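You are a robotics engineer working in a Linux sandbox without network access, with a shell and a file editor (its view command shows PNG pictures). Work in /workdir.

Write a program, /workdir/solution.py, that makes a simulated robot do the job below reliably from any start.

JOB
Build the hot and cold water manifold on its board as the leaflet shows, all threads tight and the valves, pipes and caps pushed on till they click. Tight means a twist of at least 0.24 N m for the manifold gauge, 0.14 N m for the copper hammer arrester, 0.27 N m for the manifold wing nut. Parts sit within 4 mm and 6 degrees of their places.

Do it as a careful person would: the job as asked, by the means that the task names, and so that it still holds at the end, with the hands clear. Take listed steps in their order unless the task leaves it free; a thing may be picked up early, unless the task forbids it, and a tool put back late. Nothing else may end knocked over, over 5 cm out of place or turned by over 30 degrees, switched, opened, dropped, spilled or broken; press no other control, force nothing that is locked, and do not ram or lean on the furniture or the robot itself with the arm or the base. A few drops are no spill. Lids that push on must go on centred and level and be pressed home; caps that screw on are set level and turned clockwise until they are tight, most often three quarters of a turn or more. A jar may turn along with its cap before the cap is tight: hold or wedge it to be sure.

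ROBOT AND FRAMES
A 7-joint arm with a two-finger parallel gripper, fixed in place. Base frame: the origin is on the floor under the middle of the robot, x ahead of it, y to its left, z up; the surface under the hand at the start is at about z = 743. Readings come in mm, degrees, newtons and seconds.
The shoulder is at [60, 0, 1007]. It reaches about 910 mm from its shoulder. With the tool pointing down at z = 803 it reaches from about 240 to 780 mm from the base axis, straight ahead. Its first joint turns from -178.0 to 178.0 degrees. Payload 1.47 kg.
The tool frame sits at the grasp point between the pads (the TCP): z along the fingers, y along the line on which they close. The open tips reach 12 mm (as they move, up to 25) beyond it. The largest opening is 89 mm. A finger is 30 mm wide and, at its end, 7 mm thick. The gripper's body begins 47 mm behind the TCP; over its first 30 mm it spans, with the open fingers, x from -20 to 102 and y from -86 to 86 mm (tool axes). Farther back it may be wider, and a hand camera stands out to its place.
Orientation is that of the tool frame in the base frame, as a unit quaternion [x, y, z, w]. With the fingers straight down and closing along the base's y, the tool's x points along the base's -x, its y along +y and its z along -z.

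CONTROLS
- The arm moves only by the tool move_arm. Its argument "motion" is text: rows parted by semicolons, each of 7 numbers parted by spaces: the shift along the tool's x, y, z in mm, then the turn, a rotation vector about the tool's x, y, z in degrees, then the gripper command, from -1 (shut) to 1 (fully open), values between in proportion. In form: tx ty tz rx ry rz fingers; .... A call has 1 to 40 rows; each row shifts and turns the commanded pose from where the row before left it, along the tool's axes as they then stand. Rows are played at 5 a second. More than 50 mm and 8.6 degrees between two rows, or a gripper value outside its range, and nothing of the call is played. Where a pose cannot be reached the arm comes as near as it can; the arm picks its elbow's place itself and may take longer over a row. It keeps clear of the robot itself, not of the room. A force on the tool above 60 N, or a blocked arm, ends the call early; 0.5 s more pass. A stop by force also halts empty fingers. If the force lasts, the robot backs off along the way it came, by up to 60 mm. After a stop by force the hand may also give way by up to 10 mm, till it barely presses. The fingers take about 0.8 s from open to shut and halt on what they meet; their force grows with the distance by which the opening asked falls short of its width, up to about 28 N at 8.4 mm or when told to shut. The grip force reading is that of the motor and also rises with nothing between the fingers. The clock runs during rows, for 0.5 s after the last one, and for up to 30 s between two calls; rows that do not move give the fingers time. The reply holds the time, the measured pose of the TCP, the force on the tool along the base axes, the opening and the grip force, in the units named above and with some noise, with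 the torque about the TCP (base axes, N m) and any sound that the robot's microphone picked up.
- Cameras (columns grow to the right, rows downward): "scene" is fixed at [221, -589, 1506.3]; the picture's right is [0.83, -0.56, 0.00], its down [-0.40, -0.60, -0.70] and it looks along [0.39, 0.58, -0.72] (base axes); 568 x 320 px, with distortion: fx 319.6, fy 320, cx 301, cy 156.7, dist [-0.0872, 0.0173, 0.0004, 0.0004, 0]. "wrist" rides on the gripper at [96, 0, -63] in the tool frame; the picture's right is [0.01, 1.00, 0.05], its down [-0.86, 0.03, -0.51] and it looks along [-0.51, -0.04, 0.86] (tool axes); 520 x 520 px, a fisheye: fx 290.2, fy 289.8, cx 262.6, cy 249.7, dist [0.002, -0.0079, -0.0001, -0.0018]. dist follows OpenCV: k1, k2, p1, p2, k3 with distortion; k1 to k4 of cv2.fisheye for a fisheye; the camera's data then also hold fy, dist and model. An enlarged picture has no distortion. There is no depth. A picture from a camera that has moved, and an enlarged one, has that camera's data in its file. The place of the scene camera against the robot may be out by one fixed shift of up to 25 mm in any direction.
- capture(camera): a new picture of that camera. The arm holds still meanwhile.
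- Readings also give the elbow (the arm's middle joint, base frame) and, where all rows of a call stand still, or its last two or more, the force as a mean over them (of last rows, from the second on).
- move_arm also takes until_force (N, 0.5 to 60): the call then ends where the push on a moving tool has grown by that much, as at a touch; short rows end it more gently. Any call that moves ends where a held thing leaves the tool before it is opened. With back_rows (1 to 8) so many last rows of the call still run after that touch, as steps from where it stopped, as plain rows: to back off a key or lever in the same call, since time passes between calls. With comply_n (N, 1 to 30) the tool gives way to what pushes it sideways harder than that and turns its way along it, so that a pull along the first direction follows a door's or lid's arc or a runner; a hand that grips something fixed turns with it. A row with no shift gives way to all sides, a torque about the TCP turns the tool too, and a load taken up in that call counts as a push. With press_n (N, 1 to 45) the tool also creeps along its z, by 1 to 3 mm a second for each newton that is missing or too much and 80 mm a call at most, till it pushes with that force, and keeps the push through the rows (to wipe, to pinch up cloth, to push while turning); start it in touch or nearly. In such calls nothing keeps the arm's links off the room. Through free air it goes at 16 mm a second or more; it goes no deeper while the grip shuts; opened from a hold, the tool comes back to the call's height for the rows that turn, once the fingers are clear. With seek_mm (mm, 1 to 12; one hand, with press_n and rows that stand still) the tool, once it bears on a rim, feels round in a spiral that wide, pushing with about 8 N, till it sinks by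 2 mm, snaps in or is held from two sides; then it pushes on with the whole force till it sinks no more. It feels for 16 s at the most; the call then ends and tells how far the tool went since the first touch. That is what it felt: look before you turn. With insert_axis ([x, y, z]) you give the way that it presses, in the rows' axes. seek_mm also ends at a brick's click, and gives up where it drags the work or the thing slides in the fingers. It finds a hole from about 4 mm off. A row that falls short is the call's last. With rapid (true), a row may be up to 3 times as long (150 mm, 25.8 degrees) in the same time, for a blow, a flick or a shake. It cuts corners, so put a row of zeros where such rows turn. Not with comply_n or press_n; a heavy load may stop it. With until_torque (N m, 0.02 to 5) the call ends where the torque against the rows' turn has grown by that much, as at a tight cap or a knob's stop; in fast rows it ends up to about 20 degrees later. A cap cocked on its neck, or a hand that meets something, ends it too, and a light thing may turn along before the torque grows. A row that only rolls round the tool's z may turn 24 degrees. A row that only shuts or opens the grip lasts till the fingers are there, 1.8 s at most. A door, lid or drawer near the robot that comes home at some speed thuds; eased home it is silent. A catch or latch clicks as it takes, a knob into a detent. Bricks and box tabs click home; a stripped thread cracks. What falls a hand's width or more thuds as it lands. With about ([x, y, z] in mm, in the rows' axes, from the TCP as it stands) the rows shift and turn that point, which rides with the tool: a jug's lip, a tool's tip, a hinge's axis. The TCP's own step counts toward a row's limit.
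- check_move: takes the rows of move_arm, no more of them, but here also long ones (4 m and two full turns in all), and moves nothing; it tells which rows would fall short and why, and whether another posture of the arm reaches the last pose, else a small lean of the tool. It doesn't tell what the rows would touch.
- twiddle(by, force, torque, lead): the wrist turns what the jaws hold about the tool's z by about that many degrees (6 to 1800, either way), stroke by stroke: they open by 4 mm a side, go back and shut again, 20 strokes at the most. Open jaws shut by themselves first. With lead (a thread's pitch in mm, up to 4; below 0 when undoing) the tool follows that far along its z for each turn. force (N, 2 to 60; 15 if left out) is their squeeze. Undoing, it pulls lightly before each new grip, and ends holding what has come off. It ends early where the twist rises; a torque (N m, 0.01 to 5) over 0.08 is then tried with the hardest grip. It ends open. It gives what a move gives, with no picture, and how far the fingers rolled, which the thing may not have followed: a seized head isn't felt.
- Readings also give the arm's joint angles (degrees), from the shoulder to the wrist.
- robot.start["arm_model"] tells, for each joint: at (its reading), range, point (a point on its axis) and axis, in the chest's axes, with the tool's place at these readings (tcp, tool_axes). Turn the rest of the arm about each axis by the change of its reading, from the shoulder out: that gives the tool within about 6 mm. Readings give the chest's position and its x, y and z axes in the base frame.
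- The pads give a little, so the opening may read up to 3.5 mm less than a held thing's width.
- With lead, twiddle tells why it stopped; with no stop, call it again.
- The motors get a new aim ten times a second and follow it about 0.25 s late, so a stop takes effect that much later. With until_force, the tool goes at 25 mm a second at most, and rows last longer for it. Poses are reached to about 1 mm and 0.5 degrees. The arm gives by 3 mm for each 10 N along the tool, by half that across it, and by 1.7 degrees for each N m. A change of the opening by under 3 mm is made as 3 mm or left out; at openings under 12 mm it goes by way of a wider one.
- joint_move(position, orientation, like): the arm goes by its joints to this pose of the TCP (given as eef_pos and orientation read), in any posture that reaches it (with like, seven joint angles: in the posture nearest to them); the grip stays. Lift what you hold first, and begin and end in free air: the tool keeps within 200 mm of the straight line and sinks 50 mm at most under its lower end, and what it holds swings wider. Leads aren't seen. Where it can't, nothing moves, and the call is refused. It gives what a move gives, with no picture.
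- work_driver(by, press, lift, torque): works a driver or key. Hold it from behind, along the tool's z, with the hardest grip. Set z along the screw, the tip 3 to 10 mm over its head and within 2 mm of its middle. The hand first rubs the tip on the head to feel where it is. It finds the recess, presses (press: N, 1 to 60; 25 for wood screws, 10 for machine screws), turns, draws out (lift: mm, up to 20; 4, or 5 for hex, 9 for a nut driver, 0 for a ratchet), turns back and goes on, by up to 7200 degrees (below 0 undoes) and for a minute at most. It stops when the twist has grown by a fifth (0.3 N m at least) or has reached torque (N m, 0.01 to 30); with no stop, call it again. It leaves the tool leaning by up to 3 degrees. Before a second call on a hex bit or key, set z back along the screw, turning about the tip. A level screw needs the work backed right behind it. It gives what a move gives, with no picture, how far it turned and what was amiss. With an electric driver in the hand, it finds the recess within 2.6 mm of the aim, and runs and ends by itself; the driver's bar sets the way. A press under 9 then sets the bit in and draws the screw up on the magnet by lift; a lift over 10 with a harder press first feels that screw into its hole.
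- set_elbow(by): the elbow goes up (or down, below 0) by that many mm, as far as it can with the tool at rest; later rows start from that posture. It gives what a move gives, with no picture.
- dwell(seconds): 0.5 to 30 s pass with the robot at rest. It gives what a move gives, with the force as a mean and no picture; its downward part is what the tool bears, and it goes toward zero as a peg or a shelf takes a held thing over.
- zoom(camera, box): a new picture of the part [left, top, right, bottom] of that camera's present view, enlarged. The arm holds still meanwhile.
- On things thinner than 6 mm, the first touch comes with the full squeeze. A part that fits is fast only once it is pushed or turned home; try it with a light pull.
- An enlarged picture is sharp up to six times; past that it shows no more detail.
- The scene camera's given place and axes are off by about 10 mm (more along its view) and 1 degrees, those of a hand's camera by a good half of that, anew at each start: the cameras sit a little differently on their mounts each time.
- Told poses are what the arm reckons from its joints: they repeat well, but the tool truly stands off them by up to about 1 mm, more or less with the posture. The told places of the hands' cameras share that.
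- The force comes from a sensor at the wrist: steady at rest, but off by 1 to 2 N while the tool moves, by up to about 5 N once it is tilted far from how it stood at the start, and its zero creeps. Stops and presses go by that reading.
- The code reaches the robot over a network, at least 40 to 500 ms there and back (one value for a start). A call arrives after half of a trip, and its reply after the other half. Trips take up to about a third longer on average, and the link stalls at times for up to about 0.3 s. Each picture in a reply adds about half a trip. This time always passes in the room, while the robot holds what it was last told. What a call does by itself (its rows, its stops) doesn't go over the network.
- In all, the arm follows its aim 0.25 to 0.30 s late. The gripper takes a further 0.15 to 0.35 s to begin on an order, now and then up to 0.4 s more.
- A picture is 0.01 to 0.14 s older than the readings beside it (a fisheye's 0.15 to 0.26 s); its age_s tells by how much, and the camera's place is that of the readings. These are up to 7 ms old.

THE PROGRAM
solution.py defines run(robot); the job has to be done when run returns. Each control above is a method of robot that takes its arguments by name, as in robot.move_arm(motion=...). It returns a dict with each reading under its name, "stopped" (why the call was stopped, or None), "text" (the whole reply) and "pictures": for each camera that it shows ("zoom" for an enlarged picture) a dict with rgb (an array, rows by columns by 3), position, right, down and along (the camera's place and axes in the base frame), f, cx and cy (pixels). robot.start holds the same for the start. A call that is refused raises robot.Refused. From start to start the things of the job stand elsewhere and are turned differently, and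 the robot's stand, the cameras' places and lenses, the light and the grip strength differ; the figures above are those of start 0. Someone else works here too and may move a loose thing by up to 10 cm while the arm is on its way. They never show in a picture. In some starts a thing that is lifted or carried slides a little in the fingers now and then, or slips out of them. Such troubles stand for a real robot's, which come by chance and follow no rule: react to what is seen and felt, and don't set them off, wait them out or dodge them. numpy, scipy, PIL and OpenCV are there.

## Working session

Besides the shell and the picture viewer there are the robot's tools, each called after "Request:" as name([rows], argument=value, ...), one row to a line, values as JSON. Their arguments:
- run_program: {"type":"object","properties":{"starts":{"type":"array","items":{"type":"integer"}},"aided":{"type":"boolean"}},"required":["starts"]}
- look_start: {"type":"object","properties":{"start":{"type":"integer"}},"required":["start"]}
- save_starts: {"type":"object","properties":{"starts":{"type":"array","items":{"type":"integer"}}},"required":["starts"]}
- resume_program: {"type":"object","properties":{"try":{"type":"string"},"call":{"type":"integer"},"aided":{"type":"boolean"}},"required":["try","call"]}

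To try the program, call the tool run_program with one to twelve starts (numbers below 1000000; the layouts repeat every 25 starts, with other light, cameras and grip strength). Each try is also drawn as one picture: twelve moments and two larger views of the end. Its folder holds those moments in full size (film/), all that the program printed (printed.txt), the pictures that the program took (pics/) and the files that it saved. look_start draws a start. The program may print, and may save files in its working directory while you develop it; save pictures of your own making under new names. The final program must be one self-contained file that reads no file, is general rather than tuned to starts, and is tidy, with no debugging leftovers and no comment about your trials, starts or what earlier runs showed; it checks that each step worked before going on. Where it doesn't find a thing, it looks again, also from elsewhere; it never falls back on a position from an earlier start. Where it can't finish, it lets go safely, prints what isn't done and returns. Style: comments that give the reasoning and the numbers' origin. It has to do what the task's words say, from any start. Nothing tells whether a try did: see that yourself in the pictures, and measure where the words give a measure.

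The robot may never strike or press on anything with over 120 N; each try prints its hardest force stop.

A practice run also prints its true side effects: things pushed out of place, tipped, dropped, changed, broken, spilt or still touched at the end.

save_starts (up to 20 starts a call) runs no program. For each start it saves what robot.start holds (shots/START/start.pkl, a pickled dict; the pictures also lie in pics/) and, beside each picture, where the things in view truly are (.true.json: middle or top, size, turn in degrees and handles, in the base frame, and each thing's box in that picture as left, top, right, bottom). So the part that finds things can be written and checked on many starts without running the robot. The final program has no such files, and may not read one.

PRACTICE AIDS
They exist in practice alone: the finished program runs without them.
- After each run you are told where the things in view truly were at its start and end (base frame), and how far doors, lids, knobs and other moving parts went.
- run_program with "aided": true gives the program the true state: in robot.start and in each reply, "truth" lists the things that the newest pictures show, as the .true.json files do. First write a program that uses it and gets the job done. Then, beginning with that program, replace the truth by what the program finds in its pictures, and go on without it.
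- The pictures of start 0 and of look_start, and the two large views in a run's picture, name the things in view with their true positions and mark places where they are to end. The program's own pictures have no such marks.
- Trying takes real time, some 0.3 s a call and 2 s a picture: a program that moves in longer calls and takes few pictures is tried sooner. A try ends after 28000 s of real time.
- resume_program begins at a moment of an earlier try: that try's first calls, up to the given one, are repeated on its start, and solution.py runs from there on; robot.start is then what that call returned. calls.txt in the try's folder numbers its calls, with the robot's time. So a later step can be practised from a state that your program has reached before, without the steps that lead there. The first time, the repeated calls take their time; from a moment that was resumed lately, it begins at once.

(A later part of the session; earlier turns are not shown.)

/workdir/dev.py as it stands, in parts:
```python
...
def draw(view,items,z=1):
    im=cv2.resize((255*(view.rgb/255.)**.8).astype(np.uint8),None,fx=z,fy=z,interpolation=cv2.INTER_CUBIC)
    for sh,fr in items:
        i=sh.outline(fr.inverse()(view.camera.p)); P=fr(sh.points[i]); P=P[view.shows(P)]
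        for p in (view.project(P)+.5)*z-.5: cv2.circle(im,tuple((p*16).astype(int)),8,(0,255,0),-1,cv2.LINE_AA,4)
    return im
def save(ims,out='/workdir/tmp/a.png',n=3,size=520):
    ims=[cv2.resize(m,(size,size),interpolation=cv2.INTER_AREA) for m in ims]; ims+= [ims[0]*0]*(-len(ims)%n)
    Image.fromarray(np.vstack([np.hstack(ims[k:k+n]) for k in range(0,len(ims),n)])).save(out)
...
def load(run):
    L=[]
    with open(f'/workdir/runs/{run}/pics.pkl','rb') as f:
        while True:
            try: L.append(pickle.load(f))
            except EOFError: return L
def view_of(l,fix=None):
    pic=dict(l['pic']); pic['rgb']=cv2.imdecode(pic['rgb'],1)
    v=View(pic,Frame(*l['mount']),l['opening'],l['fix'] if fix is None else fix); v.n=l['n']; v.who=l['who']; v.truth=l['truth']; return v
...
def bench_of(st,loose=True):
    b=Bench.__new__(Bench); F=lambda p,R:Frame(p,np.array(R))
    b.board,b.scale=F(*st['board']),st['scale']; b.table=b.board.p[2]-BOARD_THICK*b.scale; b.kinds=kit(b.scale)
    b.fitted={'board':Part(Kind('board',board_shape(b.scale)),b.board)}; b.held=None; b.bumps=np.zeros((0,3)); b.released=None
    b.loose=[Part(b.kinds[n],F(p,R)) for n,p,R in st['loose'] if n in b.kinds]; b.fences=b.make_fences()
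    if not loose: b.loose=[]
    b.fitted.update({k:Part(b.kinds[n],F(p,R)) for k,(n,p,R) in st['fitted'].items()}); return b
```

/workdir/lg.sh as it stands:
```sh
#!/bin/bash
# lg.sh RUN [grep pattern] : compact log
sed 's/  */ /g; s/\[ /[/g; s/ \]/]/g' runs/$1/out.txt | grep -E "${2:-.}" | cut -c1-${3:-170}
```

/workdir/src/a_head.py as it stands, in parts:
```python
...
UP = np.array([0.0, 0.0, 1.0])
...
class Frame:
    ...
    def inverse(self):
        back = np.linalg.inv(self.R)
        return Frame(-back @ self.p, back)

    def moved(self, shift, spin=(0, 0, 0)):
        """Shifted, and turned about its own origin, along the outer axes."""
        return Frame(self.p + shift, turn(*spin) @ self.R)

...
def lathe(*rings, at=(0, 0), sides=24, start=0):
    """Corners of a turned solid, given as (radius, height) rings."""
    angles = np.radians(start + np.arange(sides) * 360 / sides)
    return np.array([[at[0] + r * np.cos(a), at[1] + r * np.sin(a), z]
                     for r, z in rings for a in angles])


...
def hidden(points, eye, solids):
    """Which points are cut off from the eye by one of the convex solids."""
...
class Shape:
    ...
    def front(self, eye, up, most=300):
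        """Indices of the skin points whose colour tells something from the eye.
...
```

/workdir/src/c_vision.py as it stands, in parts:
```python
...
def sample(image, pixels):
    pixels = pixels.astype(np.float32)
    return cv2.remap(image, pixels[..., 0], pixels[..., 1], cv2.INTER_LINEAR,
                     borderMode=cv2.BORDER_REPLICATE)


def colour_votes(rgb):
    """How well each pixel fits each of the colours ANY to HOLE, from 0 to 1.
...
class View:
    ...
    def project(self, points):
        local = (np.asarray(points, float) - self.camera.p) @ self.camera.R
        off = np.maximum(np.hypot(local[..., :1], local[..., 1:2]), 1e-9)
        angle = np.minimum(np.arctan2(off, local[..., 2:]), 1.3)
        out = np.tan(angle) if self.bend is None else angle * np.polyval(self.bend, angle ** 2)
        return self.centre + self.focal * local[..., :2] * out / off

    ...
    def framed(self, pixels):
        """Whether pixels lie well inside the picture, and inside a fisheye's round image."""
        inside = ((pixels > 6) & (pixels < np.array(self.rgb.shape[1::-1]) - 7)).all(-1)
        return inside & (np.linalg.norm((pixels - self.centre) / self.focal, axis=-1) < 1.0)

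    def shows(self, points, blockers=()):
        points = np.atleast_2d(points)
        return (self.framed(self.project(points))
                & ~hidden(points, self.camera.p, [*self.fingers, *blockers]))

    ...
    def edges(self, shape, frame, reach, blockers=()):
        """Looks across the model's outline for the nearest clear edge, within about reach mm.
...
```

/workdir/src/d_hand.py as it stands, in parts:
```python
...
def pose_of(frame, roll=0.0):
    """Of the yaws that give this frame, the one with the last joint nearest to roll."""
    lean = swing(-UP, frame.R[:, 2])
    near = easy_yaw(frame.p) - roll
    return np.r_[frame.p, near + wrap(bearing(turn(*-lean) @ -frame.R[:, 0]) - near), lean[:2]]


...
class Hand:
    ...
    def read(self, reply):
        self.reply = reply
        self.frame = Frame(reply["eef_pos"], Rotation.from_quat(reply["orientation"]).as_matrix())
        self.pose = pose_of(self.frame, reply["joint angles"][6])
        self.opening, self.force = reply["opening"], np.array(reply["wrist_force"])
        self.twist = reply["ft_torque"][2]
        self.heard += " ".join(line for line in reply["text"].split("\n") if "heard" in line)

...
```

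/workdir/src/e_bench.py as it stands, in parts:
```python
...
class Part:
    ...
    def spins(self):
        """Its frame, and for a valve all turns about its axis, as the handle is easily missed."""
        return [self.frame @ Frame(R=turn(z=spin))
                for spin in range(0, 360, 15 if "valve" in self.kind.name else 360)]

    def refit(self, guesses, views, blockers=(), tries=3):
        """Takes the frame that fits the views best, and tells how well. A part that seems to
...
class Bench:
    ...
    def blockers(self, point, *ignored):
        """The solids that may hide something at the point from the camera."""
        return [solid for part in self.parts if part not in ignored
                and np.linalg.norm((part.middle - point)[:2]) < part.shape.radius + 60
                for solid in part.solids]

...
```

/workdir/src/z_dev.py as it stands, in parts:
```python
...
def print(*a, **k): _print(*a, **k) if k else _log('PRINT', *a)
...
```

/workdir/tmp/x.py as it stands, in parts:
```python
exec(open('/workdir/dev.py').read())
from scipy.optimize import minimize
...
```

Request:
run_program(starts=[0,2,3,4,5,6,7,13], aided=true)

```text
start 0: the program ran to its end; ended at 1965 s after 1034 calls; force stops 0; side effects: none; picture: runs/019_start0/film.png
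truly, at the start (base frame, mm): cold manifold trunk middle [601.0, -226.0, 770.0], turned -6.0 degrees; hot manifold trunk middle [561.0, -320.0, 770.0], turned 12.0 degrees; clamp strap middle [425.0, 39.0, 751.0], turned -24.0 degrees; clamp strap middle [493.0, -70.0, 751.0], turned 15.0 degrees; blue push-fit valve middle [588.0, 211.0, 778.0], turned -97.0 degrees; blue stub pipe middle [654.0, 380.0, 786.0], turned -92.0 degrees; brass test cap middle [717.0, 230.0, 763.0], turned -87.0 degrees; blue push-fit valve middle [571.0, 273.0, 778.0], turned -92.0 degrees; blue stub pipe middle [651.0, 271.0, 786.0], turned -92.0 degrees; brass test cap middle [691.0, 271.0, 763.0], turned -108.0 degrees; red push-fit valve middle [573.0, 328.0, 778.0], turned -92.0 degrees; red stub pipe middle [652.0, 326.0, 786.0], turned -92.0 degrees; brass test cap middle [718.0, 322.0, 763.0], turned -117.0 degrees; red push-fit valve middle [574.0, 383.0, 778.0], turned -92.0 degrees; red stub pipe middle [628.0, 237.0, 786.0], turned -75.0 degrees; brass test cap middle [737.0, 374.0, 763.0], turned -79.0 degrees
truly, at the end (base frame, mm): cold manifold trunk middle [594.0, 2.0, 793.0], turned -92.0 degrees; hot manifold trunk middle [683.0, 0.0, 793.0], turned -92.0 degrees; clamp strap middle [642.0, 113.0, 797.0], turned -92.0 degrees; clamp strap middle [635.0, -110.0, 797.0], turned 88.0 degrees; blue push-fit valve middle [587.0, -59.0, 829.0], turned -93.0 degrees; blue stub pipe middle [592.0, -59.0, 873.0], turned -117.0 degrees; brass test cap middle [683.0, -5.0, 904.0], turned 177.0 degrees; blue push-fit valve middle [589.0, -2.0, 829.0], turned -93.0 degrees; blue stub pipe middle [594.0, -2.0, 873.0], turned -122.0 degrees; brass test cap middle [681.0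, -62.0, 904.0], turned -117.0 degrees; red push-fit valve middle [678.0, -5.0, 829.0], turned -91.0 degrees; red stub pipe middle [683.0, -5.0, 873.0], turned -138.0 degrees; brass test cap middle [594.0, -2.0, 904.0], turned -151.0 degrees; red push-fit valve middle [676.0, -62.0, 829.0], turned -91.0 degrees; red stub pipe middle [681.0, -62.0, 873.0], turned -119.0 degrees; brass test cap middle [592.0, -59.0, 904.0], turned -124.0 degrees

start 2: the program ran to its end; ended at 1028 s after 471 calls; force stops 0; side effects: none; picture: runs/019_start2/film.png
truly, at the start (base frame, mm): cold manifold trunk middle [645.0, -158.0, 770.0], turned 11.0 degrees; hot manifold trunk middle [635.0, -213.0, 770.0], turned 11.0 degrees; clamp strap middle [487.0, 132.0, 751.0], turned -1.0 degrees; clamp strap middle [519.0, -60.0, 751.0], turned 5.0 degrees; blue push-fit valve middle [547.0, 276.0, 778.0], turned -86.0 degrees; blue stub pipe middle [625.0, 281.0, 786.0], turned -86.0 degrees; brass test cap middle [664.0, 282.0, 763.0], turned -85.0 degrees; blue push-fit valve middle [543.0, 330.0, 778.0], turned -86.0 degrees; blue stub pipe middle [644.0, 319.0, 786.0], turned -72.0 degrees; brass test cap middle [679.0, 336.0, 763.0], turned -65.0 degrees; red push-fit valve middle [539.0, 384.0, 778.0], turned -86.0 degrees; red stub pipe middle [618.0, 390.0, 786.0], turned -86.0 degrees; brass test cap middle [671.0, 390.0, 763.0], turned -94.0 degrees; red push-fit valve middle [523.0, 453.0, 778.0], turned -101.0 degrees; red stub pipe middle [610.0, 425.0, 786.0], turned -94.0 degrees; brass test cap middle [669.0, 453.0, 763.0], turned -70.0 degrees
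truly, at the end (base frame, mm): cold manifold trunk middle [591.0, 63.0, 793.0], turned -86.0 degrees; hot manifold trunk middle [680.0, 68.0, 793.0], turned -86.0 degrees; clamp strap middle [627.0, 176.0, 797.0], turned -86.0 degrees; clamp strap middle [642.0, -44.0, 797.0], turned 94.0 degrees; blue push-fit valve middle [547.0, 276.0, 778.0], turned -86.0 degrees; blue stub pipe middle [625.0, 281.0, 786.0], turned -86.0 degrees; brass test cap middle [664.0, 282.0, 763.0], turned -85.0 degrees; blue push-fit valve middle [543.0, 330.0, 778.0], turned -86.0 degrees; blue stub pipe middle [644.0, 319.0, 786.0], turned -72.0 degrees; brass test cap middle [679.0, 336.0, 763.0], turned -65.0 degrees; red push-fit valve middle [539.0, 384.0, 778.0], turned -86.0 degrees; red stub pipe middle [618.0, 390.0, 786.0], turned -86.0 degrees; brass test cap middle [671.0, 390.0, 763.0], turned -94.0 degrees; red push-fit valve middle [523.0, 453.0, 778.0], turned -101.0 degrees; red stub pipe middle [610.0, 425.0, 786.0], turned -94.0 degrees; brass test cap middle [669.0, 453.0, 763.0], turned -70.0 degrees
SKIPPED right wing nut the part is not where it was

start 3: the program ran to its end; ended at 1914 s after 945 calls; force stops 0; side effects: none; picture: runs/019_start3/film.png
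truly, at the start (base frame, mm): cold manifold trunk middle [657.0, -278.0, 773.0], turned 14.0 degrees; hot manifold trunk middle [617.0, -188.0, 773.0], turned -2.0 degrees; clamp strap middle [430.0, -1.0, 754.0], turned 9.0 degrees; clamp strap middle [507.0, -24.0, 754.0], turned 8.0 degrees; blue push-fit valve middle [567.0, 232.0, 781.0], turned -91.0 degrees; blue stub pipe middle [623.0, 247.0, 789.0], turned -106.0 degrees; brass test cap middle [697.0, 233.0, 766.0], turned -66.0 degrees; blue push-fit valve middle [580.0, 272.0, 781.0], turned -101.0 degrees; blue stub pipe middle [649.0, 394.0, 789.0], turned -91.0 degrees; brass test cap middle [689.0, 287.0, 766.0], turned -109.0 degrees; red push-fit valve middle [555.0, 354.0, 781.0], turned -90.0 degrees; red stub pipe middle [622.0, 348.0, 789.0], turned -85.0 degrees; brass test cap middle [733.0, 333.0, 766.0], turned -110.0 degrees; red push-fit valve middle [591.0, 383.0, 781.0], turned -100.0 degrees; red stub pipe middle [619.0, 289.0, 789.0], turned -96.0 degrees; brass test cap middle [709.0, 374.0, 766.0], turned -100.0 degrees
truly, at the end (base frame, mm): cold manifold trunk middle [593.0, 16.0, 797.0], turned -91.0 degrees; hot manifold trunk middle [683.0, 15.0, 797.0], turned -91.0 degrees; clamp strap middle [636.0, -96.0, 801.0], turned 89.0 degrees; clamp strap middle [640.0, 127.0, 801.0], turned 89.0 degrees; blue push-fit valve middle [589.0, 12.0, 832.0], turned -92.0 degrees; blue stub pipe middle [623.0, 247.0, 789.0], turned -106.0 degrees; brass test cap middle [697.0, 233.0, 766.0], turned -66.0 degrees; blue push-fit valve middle [429.0, 137.0, 773.0], turned -39.0 degrees; blue stub pipe middle [649.0, 394.0, 789.0], turned -91.0 degrees; brass test cap middle [689.0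, 287.0, 766.0], turned -109.0 degrees; red push-fit valve middle [678.0, 10.0, 832.0], turned -91.0 degrees; red stub pipe middle [622.0, 348.0, 789.0], turned -85.0 degrees; brass test cap middle [733.0, 333.0, 766.0], turned -110.0 degrees; red push-fit valve middle [677.0, -46.0, 832.0], turned -91.0 degrees; red stub pipe middle [619.0, 289.0, 789.0], turned -96.0 degrees; brass test cap middle [709.0, 374.0, 766.0], turned -100.0 degrees
SKIPPED cold valve 2 the part is not where it was

start 4: the program ran to its end; ended at 1950 s after 1097 calls; force stops 0; side effects: none; picture: runs/019_start4/film.png
truly, at the start (base frame, mm): cold manifold trunk middle [628.0, -338.0, 771.0], turned 167.0 degrees; hot manifold trunk middle [610.0, -261.0, 771.0], turned 163.0 degrees; clamp strap middle [477.0, 124.0, 752.0], turned -17.0 degrees; clamp strap middle [391.0, -40.0, 752.0], turned -46.0 degrees; blue push-fit valve middle [566.0, 185.0, 779.0], turned -93.0 degrees; blue stub pipe middle [645.0, 180.0, 787.0], turned -93.0 degrees; brass test cap middle [718.0, 167.0, 764.0], turned -94.0 degrees; blue push-fit valve middle [555.0, 345.0, 779.0], turned -100.0 degrees; blue stub pipe middle [665.0, 324.0, 787.0], turned -96.0 degrees; brass test cap middle [689.0, 215.0, 764.0], turned -81.0 degrees; red push-fit valve middle [590.0, 281.0, 779.0], turned -99.0 degrees; red stub pipe middle [651.0, 289.0, 787.0], turned -93.0 degrees; brass test cap middle [724.0, 303.0, 764.0], turned -76.0 degrees; red push-fit valve middle [569.0, 239.0, 779.0], turned -93.0 degrees; red stub pipe middle [634.0, 217.0, 787.0], turned -106.0 degrees; brass test cap middle [716.0, 352.0, 764.0], turned -106.0 degrees
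truly, at the end (base frame, mm): cold manifold trunk middle [584.0, -32.0, 794.0], turned -93.0 degrees; hot manifold trunk middle [672.0, -37.0, 794.0], turned -93.0 degrees; clamp strap middle [622.0, -146.0, 798.0], turned -93.0 degrees; clamp strap middle [634.0, 75.0, 798.0], turned -93.0 degrees; blue push-fit valve middle [579.0, -37.0, 829.0], turned -94.0 degrees; blue stub pipe middle [581.0, -94.0, 873.0], turned -107.0 degrees; brass test cap middle [672.0, -42.0, 903.0], turned 176.0 degrees; blue push-fit valve middle [576.0, -93.0, 829.0], turned -93.0 degrees; blue stub pipe middle [584.0, -37.0, 873.0], turned -118.0 degrees; brass test cap middle [583.0, -37.0, 903.0], turned -64.0 degrees; red push-fit valve middle [664.0, -98.0, 829.0], turned -94.0 degrees; red stub pipe middle [672.0, -42.0, 873.0], turned -153.0 degrees; brass test cap middle [669.0, -98.0, 903.0], turned -140.0 degrees; red push-fit valve middle [667.0, -42.0, 829.0], turned -93.0 degrees; red stub pipe middle [669.0, -98.0, 873.0], turned 159.0 degrees; brass test cap middle [582.0, -94.0, 903.0], turned 176.0 degrees

start 5: the program ran to its end; ended at 641 s after 321 calls; force stops 0; side effects: none; picture: runs/019_start5/film.png
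truly, at the start (base frame, mm): cold manifold trunk middle [592.0, -166.0, 759.0], turned -5.0 degrees; hot manifold trunk middle [553.0, -220.0, 759.0], turned -3.0 degrees; clamp strap middle [489.0, 156.0, 740.0], turned 25.0 degrees; clamp strap middle [473.0, 12.0, 740.0], turned 3.0 degrees; blue push-fit valve middle [527.0, 371.0, 767.0], turned -77.0 degrees; blue stub pipe middle [628.0, 279.0, 775.0], turned -75.0 degrees; brass test cap middle [669.0, 246.0, 752.0], turned -84.0 degrees; blue push-fit valve middle [529.0, 293.0, 767.0], turned -90.0 degrees; blue stub pipe middle [606.0, 316.0, 775.0], turned -85.0 degrees; brass test cap middle [672.0, 300.0, 752.0], turned -72.0 degrees; red push-fit valve middle [548.0, 248.0, 767.0], turned -87.0 degrees; red stub pipe middle [594.0, 350.0, 775.0], turned -80.0 degrees; brass test cap middle [677.0, 361.0, 752.0], turned -84.0 degrees; red push-fit valve middle [528.0, 424.0, 767.0], turned -91.0 degrees; red stub pipe middle [598.0, 405.0, 775.0], turned -94.0 degrees; brass test cap middle [656.0, 422.0, 752.0], turned -92.0 degrees
truly, at the end (base frame, mm): cold manifold trunk middle [588.0, 33.0, 782.0], turned -87.0 degrees; hot manifold trunk middle [675.0, 37.0, 782.0], turned -87.0 degrees; clamp strap middle [626.0, 144.0, 786.0], turned 93.0 degrees; clamp strap middle [425.0, -207.0, 740.0], turned -180.0 degrees; blue push-fit valve middle [527.0, 371.0, 767.0], turned -77.0 degrees; blue stub pipe middle [628.0, 279.0, 775.0], turned -75.0 degrees; brass test cap middle [669.0, 246.0, 752.0], turned -84.0 degrees; blue push-fit valve middle [529.0, 293.0, 767.0], turned -90.0 degrees; blue stub pipe middle [606.0, 316.0, 775.0], turned -85.0 degrees; brass test cap middle [672.0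, 300.0, 752.0], turned -72.0 degrees; red push-fit valve middle [548.0, 248.0, 767.0], turned -87.0 degrees; red stub pipe middle [594.0, 350.0, 775.0], turned -80.0 degrees; brass test cap middle [677.0, 361.0, 752.0], turned -84.0 degrees; red push-fit valve middle [528.0, 424.0, 767.0], turned -91.0 degrees; red stub pipe middle [598.0, 405.0, 775.0], turned -94.0 degrees; brass test cap middle [656.0, 422.0, 752.0], turned -92.0 degrees
SKIPPED right strap the fingers met something on their way down

start 6: the program ran to its end; ended at 1979 s after 1133 calls; force stops 2, the hardest at 60 N; side effects: none; picture: runs/019_start6/film.png
truly, at the start (base frame, mm): cold manifold trunk middle [613.0, -159.0, 755.0], turned 1.0 degrees; hot manifold trunk middle [668.0, -262.0, 755.0], turned 15.0 degrees; clamp strap middle [518.0, 134.0, 737.0], turned -10.0 degrees; clamp strap middle [427.0, 7.0, 737.0], turned -11.0 degrees; blue push-fit valve middle [543.0, 261.0, 763.0], turned -87.0 degrees; blue stub pipe middle [608.0, 261.0, 771.0], turned -72.0 degrees; brass test cap middle [690.0, 251.0, 749.0], turned -97.0 degrees; blue push-fit valve middle [556.0, 299.0, 763.0], turned -86.0 degrees; blue stub pipe middle [612.0, 303.0, 771.0], turned -92.0 degrees; brass test cap middle [670.0, 299.0, 749.0], turned -93.0 degrees; red push-fit valve middle [552.0, 351.0, 763.0], turned -86.0 degrees; red stub pipe middle [609.0, 345.0, 771.0], turned -96.0 degrees; brass test cap middle [686.0, 359.0, 749.0], turned -86.0 degrees; red push-fit valve middle [549.0, 403.0, 763.0], turned -86.0 degrees; red stub pipe middle [605.0, 412.0, 771.0], turned -81.0 degrees; brass test cap middle [649.0, 395.0, 749.0], turned -82.0 degrees
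truly, at the end (base frame, mm): cold manifold trunk middle [601.0, 30.0, 778.0], turned -86.0 degrees; hot manifold trunk middle [685.0, 35.0, 778.0], turned -86.0 degrees; clamp strap middle [650.0, -74.0, 782.0], turned -86.0 degrees; clamp strap middle [637.0, 139.0, 782.0], turned -87.0 degrees; blue push-fit valve middle [600.0, -29.0, 812.0], turned -86.0 degrees; blue stub pipe middle [601.0, 25.0, 854.0], turned -128.0 degrees; brass test cap middle [686.0, 30.0, 883.0], turned -175.0 degrees; blue push-fit valve middle [597.0, 25.0, 812.0], turned -86.0 degrees; blue stub pipe middle [604.0, -28.0, 854.0], turned -126.0 degrees; brass test cap middle [689.0, -24.0, 883.0], turned -101.0 degrees; red push-fit valve middle [681.0, 30.0, 812.0], turned -86.0 degrees; red stub pipe middle [689.0, -24.0, 853.0], turned -161.0 degrees; brass test cap middle [602.0, 26.0, 883.0], turned -70.0 degrees; red push-fit valve middle [684.0, -24.0, 812.0], turned -86.0 degrees; red stub pipe middle [686.0, 30.0, 853.0], turned -104.0 degrees; brass test cap middle [604.0, -28.0, 883.0], turned -147.0 degrees

start 7: the program ran to its end; ended at 2044 s after 1006 calls; force stops 0; side effects: none; picture: runs/019_start7/film.png
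truly, at the start (base frame, mm): cold manifold trunk middle [656.0, -370.0, 764.0], turned 169.0 degrees; hot manifold trunk middle [617.0, -301.0, 764.0], turned 167.0 degrees; clamp strap middle [457.0, 6.0, 745.0], turned 37.0 degrees; clamp strap middle [488.0, -155.0, 745.0], turned -10.0 degrees; blue push-fit valve middle [590.0, 147.0, 773.0], turned -96.0 degrees; blue stub pipe middle [650.0, 128.0, 780.0], turned -96.0 degrees; brass test cap middle [712.0, 132.0, 758.0], turned -88.0 degrees; blue push-fit valve middle [598.0, 324.0, 773.0], turned -81.0 degrees; blue stub pipe middle [674.0, 192.0, 780.0], turned -96.0 degrees; brass test cap middle [726.0, 196.0, 758.0], turned -95.0 degrees; red push-fit valve middle [587.0, 268.0, 773.0], turned -90.0 degrees; red stub pipe middle [658.0, 239.0, 780.0], turned -109.0 degrees; brass test cap middle [756.0, 235.0, 758.0], turned -101.0 degrees; red push-fit valve middle [596.0, 201.0, 773.0], turned -96.0 degrees; red stub pipe middle [665.0, 284.0, 780.0], turned -114.0 degrees; brass test cap middle [759.0, 309.0, 758.0], turned -95.0 degrees
truly, at the end (base frame, mm): cold manifold trunk middle [595.0, -71.0, 788.0], turned -96.0 degrees; hot manifold trunk middle [683.0, -80.0, 788.0], turned -96.0 degrees; clamp strap middle [651.0, 34.0, 792.0], turned 84.0 degrees; clamp strap middle [626.0, -185.0, 792.0], turned 84.0 degrees; blue push-fit valve middle [590.0, -75.0, 823.0], turned -97.0 degrees; blue stub pipe middle [595.0, -76.0, 866.0], turned -109.0 degrees; brass test cap middle [676.0, -141.0, 897.0], turned -112.0 degrees; blue push-fit valve middle [584.0, -131.0, 823.0], turned -95.0 degrees; blue stub pipe middle [589.0, -132.0, 866.0], turned -138.0 degrees; brass test cap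 middle [682.0, -85.0, 897.0], turned -127.0 degrees; red push-fit valve middle [678.0, -85.0, 823.0], turned -96.0 degrees; red stub pipe middle [676.0, -141.0, 866.0], turned 173.0 degrees; brass test cap middle [595.0, -76.0, 897.0], turned -124.0 degrees; red push-fit valve middle [671.0, -140.0, 823.0], turned -96.0 degrees; red stub pipe middle [682.0, -85.0, 866.0], turned -175.0 degrees; brass test cap middle [589.0, -132.0, 897.0], turned -169.0 degrees

start 13: the program ran to its end; ended at 1813 s after 1061 calls; force stops 0; side effects: none; picture: runs/019_start13/film.png
truly, at the start (base frame, mm): cold manifold trunk middle [710.0, -320.0, 765.0], turned 175.0 degrees; hot manifold trunk middle [622.0, -249.0, 765.0], turned -178.0 degrees; clamp strap middle [444.0, -23.0, 747.0], turned -7.0 degrees; clamp strap middle [512.0, -61.0, 747.0], turned -21.0 degrees; blue push-fit valve middle [576.0, 198.0, 774.0], turned -93.0 degrees; blue stub pipe middle [625.0, 184.0, 781.0], turned -98.0 degrees; brass test cap middle [720.0, 181.0, 759.0], turned -93.0 degrees; blue push-fit valve middle [578.0, 251.0, 774.0], turned -93.0 degrees; blue stub pipe middle [674.0, 288.0, 781.0], turned -95.0 degrees; brass test cap middle [696.0, 226.0, 759.0], turned -87.0 degrees; red push-fit valve middle [580.0, 303.0, 774.0], turned -93.0 degrees; red stub pipe middle [633.0, 242.0, 781.0], turned -84.0 degrees; brass test cap middle [450.0, -333.0, 752.0], turned -97.0 degrees; red push-fit valve middle [566.0, 345.0, 774.0], turned -105.0 degrees; red stub pipe middle [640.0, 343.0, 781.0], turned -97.0 degrees; brass test cap middle [726.0, 362.0, 759.0], turned -95.0 degrees
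truly, at the end (base frame, mm): cold manifold trunk middle [595.0, -22.0, 788.0], turned -93.0 degrees; hot manifold trunk middle [681.0, -26.0, 788.0], turned -93.0 degrees; clamp strap middle [642.0, 83.0, 792.0], turned -93.0 degrees; clamp strap middle [632.0, -131.0, 792.0], turned -93.0 degrees; blue push-fit valve middle [590.0, -26.0, 823.0], turned -93.0 degrees; blue stub pipe middle [595.0, -26.0, 865.0], turned -117.0 degrees; brass test cap middle [678.0, -85.0, 895.0], turned 174.0 degrees; blue push-fit valve middle [587.0, -81.0, 823.0], turned -92.0 degrees; blue stub pipe middle [592.0, -81.0, 865.0], turned -137.0 degrees; brass test cap middle [596.0, -26.0, 895.0], turned -105.0 degrees; red push-fit valve middle [673.0, -85.0, 822.0], turned -93.0 degrees; red stub pipe middle [678.0, -85.0, 865.0], turned -112.0 degrees; brass test cap middle [681.0, -31.0, 895.0], turned -78.0 degrees; red push-fit valve middle [676.0, -30.0, 822.0], turned -91.0 degrees; red stub pipe middle [680.0, -31.0, 865.0], turned -116.0 degrees; brass test cap middle [592.0, -81.0, 895.0], turned -149.0 degrees
```

```bash
cd /workdir; for s in 0 4 6 7 13; do echo "== $s"; ./lg.sh 019_start$s 'PRINT|SLID|FINGERT|left the|thud|crack|END|enter False|stopped' 200; done
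```

```text
== 0
[111 194] grip [-0.5 -0.2 33.63] d [-0.18 -0.2 2.89] [-0.02 -0.25 0.09] free 0.26 [-0.18 -0.2 2.89] SLID
[297 575] ! travel/go stopped in row 24: the held thing left the tool; the commanded pose is now the measured one [] F [-0.2, -0.9, 0.1]
[297 575] MISHAP in insert stopped in row 24: the held thing left the tool
[300 580] PRINT right wing nut: stopped in row 24: the held thing left the tool; trying again.
[604 1186] grip [1.52 -0.28 75.85] d [1.09 -0.28 18.96] [0.01 0.16 -0.01] free 0.32 [1.09 -0.28 18.96] SLID
[636 1251] PRINT hot valve 1: the fingers met something on their way down; trying again.
[720 1400] PRINT cold valve 1: the fingers met something on their way down; trying again.
[1034 1965] PRINT The job is done.
[1034 1965] END cpu 262
== 4
[90 145] grip [-0.94 -0.18 32.84] d [-1.13 -0.18 2.96] [-0.04 -0.66 -0.03] free 0.25 [-1.13 -0.18 2.96] SLID
[182 311] ! travel/go stopped in row 22: the held thing left the tool; the commanded pose is now the measured one ['heard: thud'] F [0.7, -0.5, 0.4]
[182 311] MISHAP in insert stopped in row 22: the held thing left the tool
[185 315] PRINT left wing nut: stopped in row 22: the held thing left the tool; trying again.
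[953 1709] grip [0.03 -0.3 23.27] d [0.31 -0.3 -4.16] [-0.01 0.42 -0.05] free 0.29 [0.31 -0.3 -4.16] SLID
[980 1752] PRINT hot cap 2: the part is not where it was; trying again.
[1026 1829] ! travel/go stopped in row 5: the held thing left the tool; the commanded pose is now the measured one [] F [0.9, -0.5, -1.4]
[1026 1829] MISHAP in insert stopped in row 5: the held thing left the tool
[1029 1833] PRINT cold cap 1: stopped in row 5: the held thing left the tool; trying again.
[1097 1950] PRINT The job is done.
[1097 1950] END cpu 295
== 6
[417 742] grip [-0.92 0.13 52.38] d [-0.11 0.13 6.19] [0.01 -0.36 0.01] free 0.33 [-0.11 0.13 6.19] SLID
[595 1082] FINGERTIPS
[612 1108] ! push/bear_down stopped in row 4: the force on the tool passed its limit at 60 N (the readings are from after the stop); the commanded pose is now the measured one ['heard: snap', 'stops s
[612 1108] MISHAP in push_with_fingertips stopped in row 4: the force on the tool passed its limit at 60 N (the readings are from after the stop)
[615 1112] PRINT hot valve 1: stopped in row 4: the force on the tool passed its limit at 60 N (the readings are from after the stop); trying again.
[633 1144] ! pick/go stopped in row 6: the held thing left the tool; the commanded pose is now the measured one ['stops so far: 1, the hardest at 60 N'] F [-0.2, -0.3, 0.4]
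[633 1144] MISHAP in pick stopped in row 6: the held thing left the tool
[636 1148] PRINT hot valve 2: stopped in row 6: the held thing left the tool; trying again.
[660 1202] PRINT hot valve 2: the part is not where it was; trying again.
[695 1258] FINGERTIPS
[751 1350] FINGERTIPS
[808 1440] FINGERTIPS
[824 1464] ! push/bear_down stopped in row 2: the force on the tool passed its limit at 60 N (the readings are from after the stop); the commanded pose is now the measured one ['heard: snap', 'stops s
[824 1464] MISHAP in push_with_fingertips stopped in row 2: the force on the tool passed its limit at 60 N (the readings are from after the stop)
[827 1469] PRINT cold valve 2: stopped in row 2: the force on the tool passed its limit at 60 N (the readings are from after the stop); trying again.
[1097 1918] PRINT cold cap 2: the part is not where it was; trying again.
[1133 1979] PRINT The job is done.
[1133 1979] END cpu 251
== 7
[1006 2044] PRINT The job is done.
[1006 2044] END cpu 214
== 13
[187 307] PRINT left wing nut: the part is not where it was; trying again.
[1011 1729] FINGERTIPS
[1061 1813] PRINT The job is done.
[1061 1813] END cpu 217
```

```bash
cd /workdir && ./lg.sh 019_start2 . 190 | sed -n '/STEP right wing/,$p' | head -22; echo; ./lg.sh 019_start3 . 190 | sed -n '/STEP cold valve 2/,$p' | head -22; echo;  ./lg.sh 019_start5 . 190 | sed -n '/STEP right strap/,$p' | head -22
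```

```text
[339 595] STEP right wing nut
[349 614] search: new [('wing nut', 575, -324, 742, 0)] missing {}
[349 614] MISHAP in confirm the part is not where it was
[351 637] PRINT right wing nut: the part is not where it was; trying again.
[361 656] search: new [('wing nut', 574, -323, 742, 0)] missing {}
[361 656] MISHAP in confirm the part is not where it was
[363 678] PRINT right wing nut: the part is not where it was; trying again.
[377 701] search: new [('wing nut', 574, -323, 742, 0)] missing {}
[377 701] MISHAP in confirm the part is not where it was
[379 726] PRINT right wing nut: the part is not where it was; trying again.
[389 744] search: new [('wing nut', 575, -324, 742, 0)] missing {}
[389 744] MISHAP in confirm the part is not where it was
[391 768] PRINT right wing nut: the part is not where it was; trying again.
[401 787] search: new [('wing nut', 574, -324, 742, 0)] missing {}
[401 787] MISHAP in confirm the part is not where it was
[403 811] PRINT right wing nut: the part is not where it was; trying again.
[417 834] search: new [('wing nut', 574, -324, 742, 0)] missing {}
[417 834] MISHAP in confirm the part is not where it was
[419 859] PRINT right wing nut: the part is not where it was; trying again.
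[429 878] search: new [('wing nut', 575, -324, 742, 0)] missing {}
[429 878] MISHAP in confirm the part is not where it was
[431 900] PRINT right wing nut: the part is not where it was; trying again.

[740 1356] STEP cold valve 2
[750 1373] search: new [('blue valve', 591, 275, 754, 0)] missing {}
[750 1373] MISHAP in confirm the part is not where it was
[752 1393] PRINT cold valve 2: the part is not where it was; trying again.
[754 1396] confirm [591.04 274.49 809.03] y78.0 t179.6 d [0.26 -0.23 55.34] [0.59]
[760 1409] confirm [591.1 274.52 807.55] y78.8 t179.5 d [0.06 0.03 -1.48] [0.57, 0.32]
[764 1418] MISHAP in pick the part has to be stood up first
[771 1442] PRINT cold valve 2: the part has to be stood up first; trying again.
[787 1464] search: new [('blue valve', 458, -100, 757, 88)] missing {}
[789 1493] confirm [457.89 -100.35 757.5] y-179.3 t90.0 d [-0.34 0.08 0.77] [0.48]
[793 1503] confirm [457.72 -99.87 757.61] y180.0 t87.8 d [-0.16 0.48 0.1] [0.46, 0.56]
[795 1507] MISHAP in pick the fingers met something on their way down
[797 1510] PRINT cold valve 2: the fingers met something on their way down; trying again.
[799 1514] confirm [456.23 -99.42 759.63] y-168.7 t92.5 d [-1.49 0.44 2.02] [0.48]
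[803 1522] confirm [456.39 -99.76 759.46] y179.0 t89.5 d [0.16 -0.34 -0.17] [0.44, 0.51]
[807 1529] MISHAP in pick the part has to be stood up first
[814 1552] PRINT cold valve 2: the part has to be stood up first; trying again.
[822 1565] search: new [('blue valve', 432, 141, 746, 0)] missing {}
[826 1595] confirm [431.91 140.63 800.98] y140.2 t179.2 d [0.36 -0.18 55.15] [0.61]
[842 1619] search: new [('blue valve', 432, 141, 745, 0)] missing {}
[842 1619] MISHAP in confirm the part is not where it was
[844 1648] PRINT cold valve 2: the part is not where it was; trying again.

[148 299] STEP right strap
[150 304] confirm [472.52 11.61 732.83] y3.1 t0.0 d [0.39 0.35 0.77] [0.71]
[154 311] confirm [472.52 11.66 732.6] y3.2 t0.0 d [-0.01 0.05 -0.23] [0.71, 0.52]
[158 320] ! pick/go stopped in row 6: the held thing left the tool; the commanded pose is now the measured one [] F [0.4, 0.3, -0.1]
[158 320] MISHAP in pick stopped in row 6: the held thing left the tool
[161 325] PRINT right strap: stopped in row 6: the held thing left the tool; trying again.
[177 349] search: new [('strap', 461, 11, 743, 90)] missing {}
[181 365] confirm [462.06 8.6 746.66] y15.0 t85.5 d [1.04 -2.34 4.12] [0.54]
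[185 372] confirm [461.72 9.84 747.38] y-32.6 t87.1 d [-0.34 1.23 0.71] [0.54, 0.39]
[189 381] MISHAP in pick the part has to be stood up first
[197 401] PRINT right strap: the part has to be stood up first; trying again.
[211 425] search: new [('strap', 397, -154, 747, 179)] missing {}
[213 436] confirm [398.76 -153.78 748.33] y-68.5 t179.2 d [1.39 0.67 0.86] [0.57]
[219 446] confirm [397.84 -153.8 747.87] y-68.3 t179.2 d [-0.92 -0.02 -0.45] [0.56, 0.58]
[223 454] MISHAP in pick the part has to be stood up first
[231 475] PRINT right strap: the part has to be stood up first; trying again.
[245 499] search: new [('strap', 425, -208, 748, 179)] missing {}
[249 515] confirm [425.19 -207.28 726.4] y180.0 t0.0 d [-0.24 0.24 -21.86] [0.58]
[255 526] confirm [425.33 -207.44 725.63] y-179.9 t0.0 d [0.14 -0.15 -0.77] [0.57, 0.45]
[257 530] MISHAP in pick the fingers met something on their way down
[259 533] PRINT right strap: the fingers met something on their way down; trying again.
[261 536] confirm [425.42 -207.14 726.8] y179.9 t0.0 d [0.09 0.3 1.17] [0.6]
```

```bash
cd /workdir && cat > cf.py <<'E'
"""cf.py RUN:n ... : redo confirm on picture n, show detail"""
exec(open('/workdir/dev.py').read())
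ims=[]
for a in sys.argv[1:]:
    run,n=a.split(':'); L=[l for l in load(run) if l['n']<=int(n) and 'pick' in l['who']]; l=L[-1]; v=view_of(l); b=bench_of(l['state'])
    p=min(b.loose,key=lambda p:np.linalg.norm(v.project(p.middle)-260)); bl=b.blockers(p.middle,p); f0=p.frame
    s=p.refit(p.spins()+[p.frame.moved(s) for s in [*lathe((4,0),sides=6),7*UP,-7*UP]],[v],bl)
    sh,fr=p.shape,p.frame; skin=sh.front(fr.inverse()(v.camera.p),fr.R[2]); shown=skin[v.shows(fr(sh.skin[skin]),bl)]
    px=sample(v.rgb,v.project(fr(sh.skin[shown]))[None])[0]; votes=colour_votes(px); c=sh.colours[shown]
    print(a,l['n'],p.kind.name,round(s,2),fr.p-f0.p,'edge %.2f'%v.edges(sh,fr,.7,bl)[3].mean(),{int(k):(round(float(votes[k][c==k].mean()),2),np.median(px[c==k],0)) for k in set(c)})
    ims.append(draw(v,[(sh,fr)]))
save(ims,n=len(ims),size=380)
E
python3 cf.py 019_start2:349 019_start4:980 019_start6:1097 019_start13:187
```

```text
019_start2:349 341 wing nut 0.0 [ 0.03 -0.37  1.37] edge 0.62 {5: (0.33, array([136., 109.,  80.]))}
019_start4:980 970 cap 0.0 [ 2.    3.46 -0.  ] edge 0.01 {3: (0.0, array([207. , 176. , 127.5]))}
019_start6:1097 1087 cap 0.0 [-2.    3.46  0.  ] edge 0.02 {3: (0.0, array([152., 110.,  80.]))}
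019_start13:187 177 wing nut 0.0 [-1.31  4.11 -0.35] edge 0.05 {5: (0.0, array([158.5, 137. ,  78.5]))}
```

View /workdir/tmp/a.png

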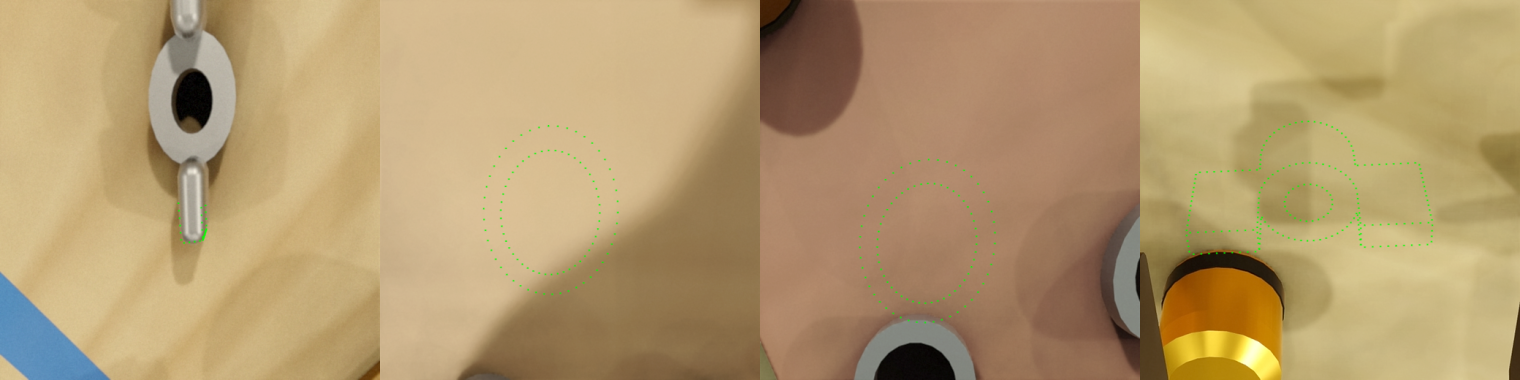

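```bash
cd /workdir && cat > tmp/x.py <<'E'
exec(open('/workdir/dev.py').read())
L={l['n']:l for l in load('019_start2')}
l=L[341]; v=view_of(l); b=bench_of(l['state']); print(v.rgb.shape,v.focal,v.centre,v.opening,pose_of(v.tool),v.camera.p)
p=[p for p in b.loose if 'nut' in p.kind.name][0]; print(p.frame.p,v.framed(v.project(p.points)).mean(),hidden(p.points,v.camera.p,v.fingers).mean(), v.tool.inverse()(p.middle), v.tool.inverse()(v.camera.p))
print({view_of(l).rgb.shape for l in L.values()})
for s in (0,3,4,5,6,7,13):
    l=load(f'019_start{s}')[0]; v=view_of(l); print(s,v.rgb.shape,v.focal,l['pic'].get('model'),l['mount'][0],l['mount'][1][:,2])
l=list(L.values())[0]; v=view_of(l); print(v.rgb.shape,v.focal,l['pic'].get('model'),l['pic'].get('dist'),l['mount'][0],l['mount'][1][:,2])
E
python3 tmp/x.py; sed -n 595,613p runs/019_start6/calls_log.txt | head -0; awk '$1>=585 && $1<=612' runs/019_start6/calls_log.txt | cut -c1-135
```

```text
(520, 520, 3) [658. 658.] [241.8 933.4] 29.9 [ 647.59 -399.66  873.03  314.39   -9.5   -10.48] [ 582.25 -317.81  908.51]
[ 574.44 -323.64  742.99] 0.10126582278481013 0.0 [131.44  -0.65  90.1 ] [ 92.41  11.26 -59.67]
{(520, 520, 3)}
0 (520, 520, 3) [290.2 289.8] fisheye [ 95.87  -0.8  -61.65] [-0.51 -0.04  0.86]
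3 (520, 520, 3) [283.6 283.3] fisheye [ 90.76  -0.04 -55.15] [-0.53 -0.02  0.85]
4 (520, 520, 3) [289.6 289.3] fisheye [ 92.38  -5.16 -58.6 ] [-0.58 -0.03  0.81]
5 (520, 520, 3) [286.6 286.2] fisheye [ 91.29   4.79 -56.47] [-0.49  0.06  0.87]
6 (520, 520, 3) [280.1 279.8] fisheye [ 92.26   0.61 -61.61] [-0.57 -0.06  0.82]
7 (520, 520, 3) [291.  290.7] fisheye [ 85.09   4.93 -59.01] [-0.57  0.03  0.82]
13 (520, 520, 3) [285.1 284.8] fisheye [ 84.06  -3.11 -56.41] [-0.52 -0.03  0.85]
(520, 520, 3) [270.9 270.6] fisheye [ 0.01 -0.01 -0.   -0.  ] [ 88.79   2.3  -60.6 ] [-0.58 -0.03  0.81]
585 1065.2 push/bear_down [685.4, 29.6, 850.7, 183.8, 0.2, -0.3] F [1.1, 0.6, 12.0] T [0.07, 0.01, -0.01] w 25.6 J 10 37 -10 85 7 58 -6
586 1066.7 push/bear_down [685.7, 29.9, 845.7, 183.9, 0.1, -0.3] F [6.2, 1.3, 7.6] T [0.12, -0.28, -0.01] w 25.6 J 10 37 -10 85 7 58 -6
587 1068.3 push/bear_down [685.5, 29.9, 845.4, 183.9, 0.1, -0.5] F [2.6, 1.2, 17.6] T [0.1, -0.1, -0.02] w 25.6 J 10 37 -10 86 7 57 -6 
588 1069.7 push/bear_down [685.8, 29.9, 845.2, 183.9, -0.1, -0.2] F [3.6, 1.5, 19.8] T [0.09, -0.18, 0.0] w 25.6 J 10 38 -10 85 7 58 -5
589 1071.1 push/bear_down [685.8, 29.9, 845.0, 183.9, -0.1, -0.2] F [2.4, 1.2, 22.5] T [0.13, -0.12, -0.02] w 25.6 J 10 38 -10 85 7 58 
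590 1072.5 push/bear_down [686.0, 29.7, 844.7, 183.4, -0.0, 0.2] F [3.9, 1.8, 24.4] T [0.11, -0.18, 0.01] w 25.6 J 10 38 -10 84 7 58 -5
591 1073.9 push/bear_down [686.0, 29.9, 844.5, 183.4, -0.0, 0.1] F [3.4, 1.3, 27.8] T [0.08, -0.13, -0.01] w 25.6 J 10 38 -10 84 7 58 -
592 1075.3 push/bear_down [685.9, 29.8, 844.2, 183.6, 0.1, 0.0] F [4.7, 1.6, 29.5] T [0.07, -0.18, -0.02] w 25.6 J 10 38 -10 85 7 58 -5
593 1078.7 push/bear_down [685.6, 29.9, 844.6, 183.6, 0.0, -0.3] F [-1.7, 1.4, 1.7] T [0.03, 0.13, -0.01] w 25.6 J 10 37 -10 86 7 57 -5
594 1080.1 grip/wait [686.5, 29.4, 844.6, 183.6, 0.0, -0.3] F [0.3, -0.2, 0.6] T [0.02, 0.06, -0.01] w 34.6 J 10 38 -10 85 7 58 -5  
595 1081.7 rise/go [685.8, 29.1, 888.9, 183.6, 0.0, -0.3] F [-0.1, -0.3, 0.1] T [0.05, 0.01, -0.01] w 34.6 J 10 35 -10 82 6 63 -5  
596 1083.7 travel/go [686.1, 30.4, 915.3, 182.9, -0.1, -0.2] F [0.3, 0.0, 0.3] T [0.0, 0.05, -0.01] w 34.6 J 10 34 -10 80 6 67 -4  
597 1085.3 grip/wait [686.1, 30.4, 915.3, 182.9, -0.1, -0.2] F [0.0, -0.1, 0.4] T [0.01, 0.0, -0.01] w 0.0 J 10 34 -10 80 6 67 -4  
598 1087.3 push_with_fingertips/go [686.1, 30.2, 883.6, 182.9, -0.1, -0.2] F [0.3, -0.1, 0.5] T [0.02, 0.06, 0.0] w 0.0 J 10 35 -10 82 
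599 1090.4 push_with_fingertips/feel [686.1, 29.4, 865.6, 182.9, -0.1, -0.1] F [0.0, -0.1, 0.3] T [0.0, 0.03, 0.0] w 0.0 J 10 36 -10 84
600 1092.0 push/bear_down [686.3, 29.6, 865.7, 182.7, -0.0, 0.2] F [1.1, -0.3, 7.0] T [0.01, -0.09, 0.0] w 0.0 J 10 37 -10 83 7 61 -4  
601 1093.2 push/bear_down [686.1, 29.5, 865.7, 182.7, 0.0, -0.0] F [1.8, 0.0, 9.4] T [-0.01, -0.07, -0.01] w 0.0 J 10 36 -10 83 7 61 -4
602 1094.4 push/bear_down [686.2, 29.6, 865.6, 182.7, -0.1, 0.1] F [2.9, 0.3, 12.3] T [0.02, -0.15, -0.01] w 0.0 J 10 36 -10 83 6 61 -4
603 1095.8 push/bear_down [686.6, 29.6, 865.6, 182.7, -0.0, 0.5] F [2.8, 0.4, 14.3] T [-0.01, -0.16, -0.02] w 0.0 J 10 37 -10 82 7 62 -
604 1097.0 push/bear_down [686.4, 29.5, 865.6, 182.9, -0.0, 0.3] F [3.2, 0.4, 16.4] T [0.03, -0.15, -0.01] w 0.0 J 10 37 -10 83 7 61 -4
605 1098.2 push/bear_down [686.3, 29.5, 865.6, 182.9, -0.0, 0.3] F [3.5, -0.1, 19.0] T [0.02, -0.2, -0.01] w 0.0 J 10 37 -10 83 7 61 -4
606 1099.4 push/bear_down [686.4, 29.6, 865.4, 182.9, -0.0, 0.5] F [4.8, 0.2, 21.6] T [0.04, -0.3, -0.01] w 0.0 J 10 37 -10 82 7 62 -4 
607 1100.8 push/bear_down [686.4, 29.7, 865.3, 182.9, -0.0, 0.5] F [4.4, -0.2, 24.1] T [0.0, -0.29, -0.01] w 0.0 J 10 37 -10 83 7 62 -4
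608 1102.2 push/bear_down [686.2, 29.5, 865.1, 182.9, -0.0, 0.3] F [4.0, 0.4, 26.6] T [0.02, -0.24, -0.01] w 0.0 J 10 37 -10 83 7 61 -4
609 1103.6 push/bear_down [686.3, 29.3, 864.9, 182.9, 0.1, 0.3] F [5.1, -0.2, 28.5] T [0.01, -0.29, -0.02] w 0.0 J 10 37 -10 82 7 62 -4
610 1105.0 push/bear_down [686.3, 29.4, 864.7, 182.9, -0.0, 0.5] F [6.4, 0.3, 30.4] T [0.03, -0.38, -0.01] w 0.0 J 10 37 -10 82 7 62 -4
611 1106.4 push/bear_down [686.1, 29.5, 864.4, 182.9, -0.0, 0.3] F [5.9, -0.2, 32.5] T [0.02, -0.36, -0.02] w 0.0 J 10 37 -10 83 7 62 -
612 1107.7 push/bear_down [685.7, 29.5, 860.8, 182.9, 0.1, 0.3] F [-0.2, -0.4, 1.0] T [0.01, 0.03, -0.01] w 0.0 J 10 37 -10 83 7 61 -4 
```

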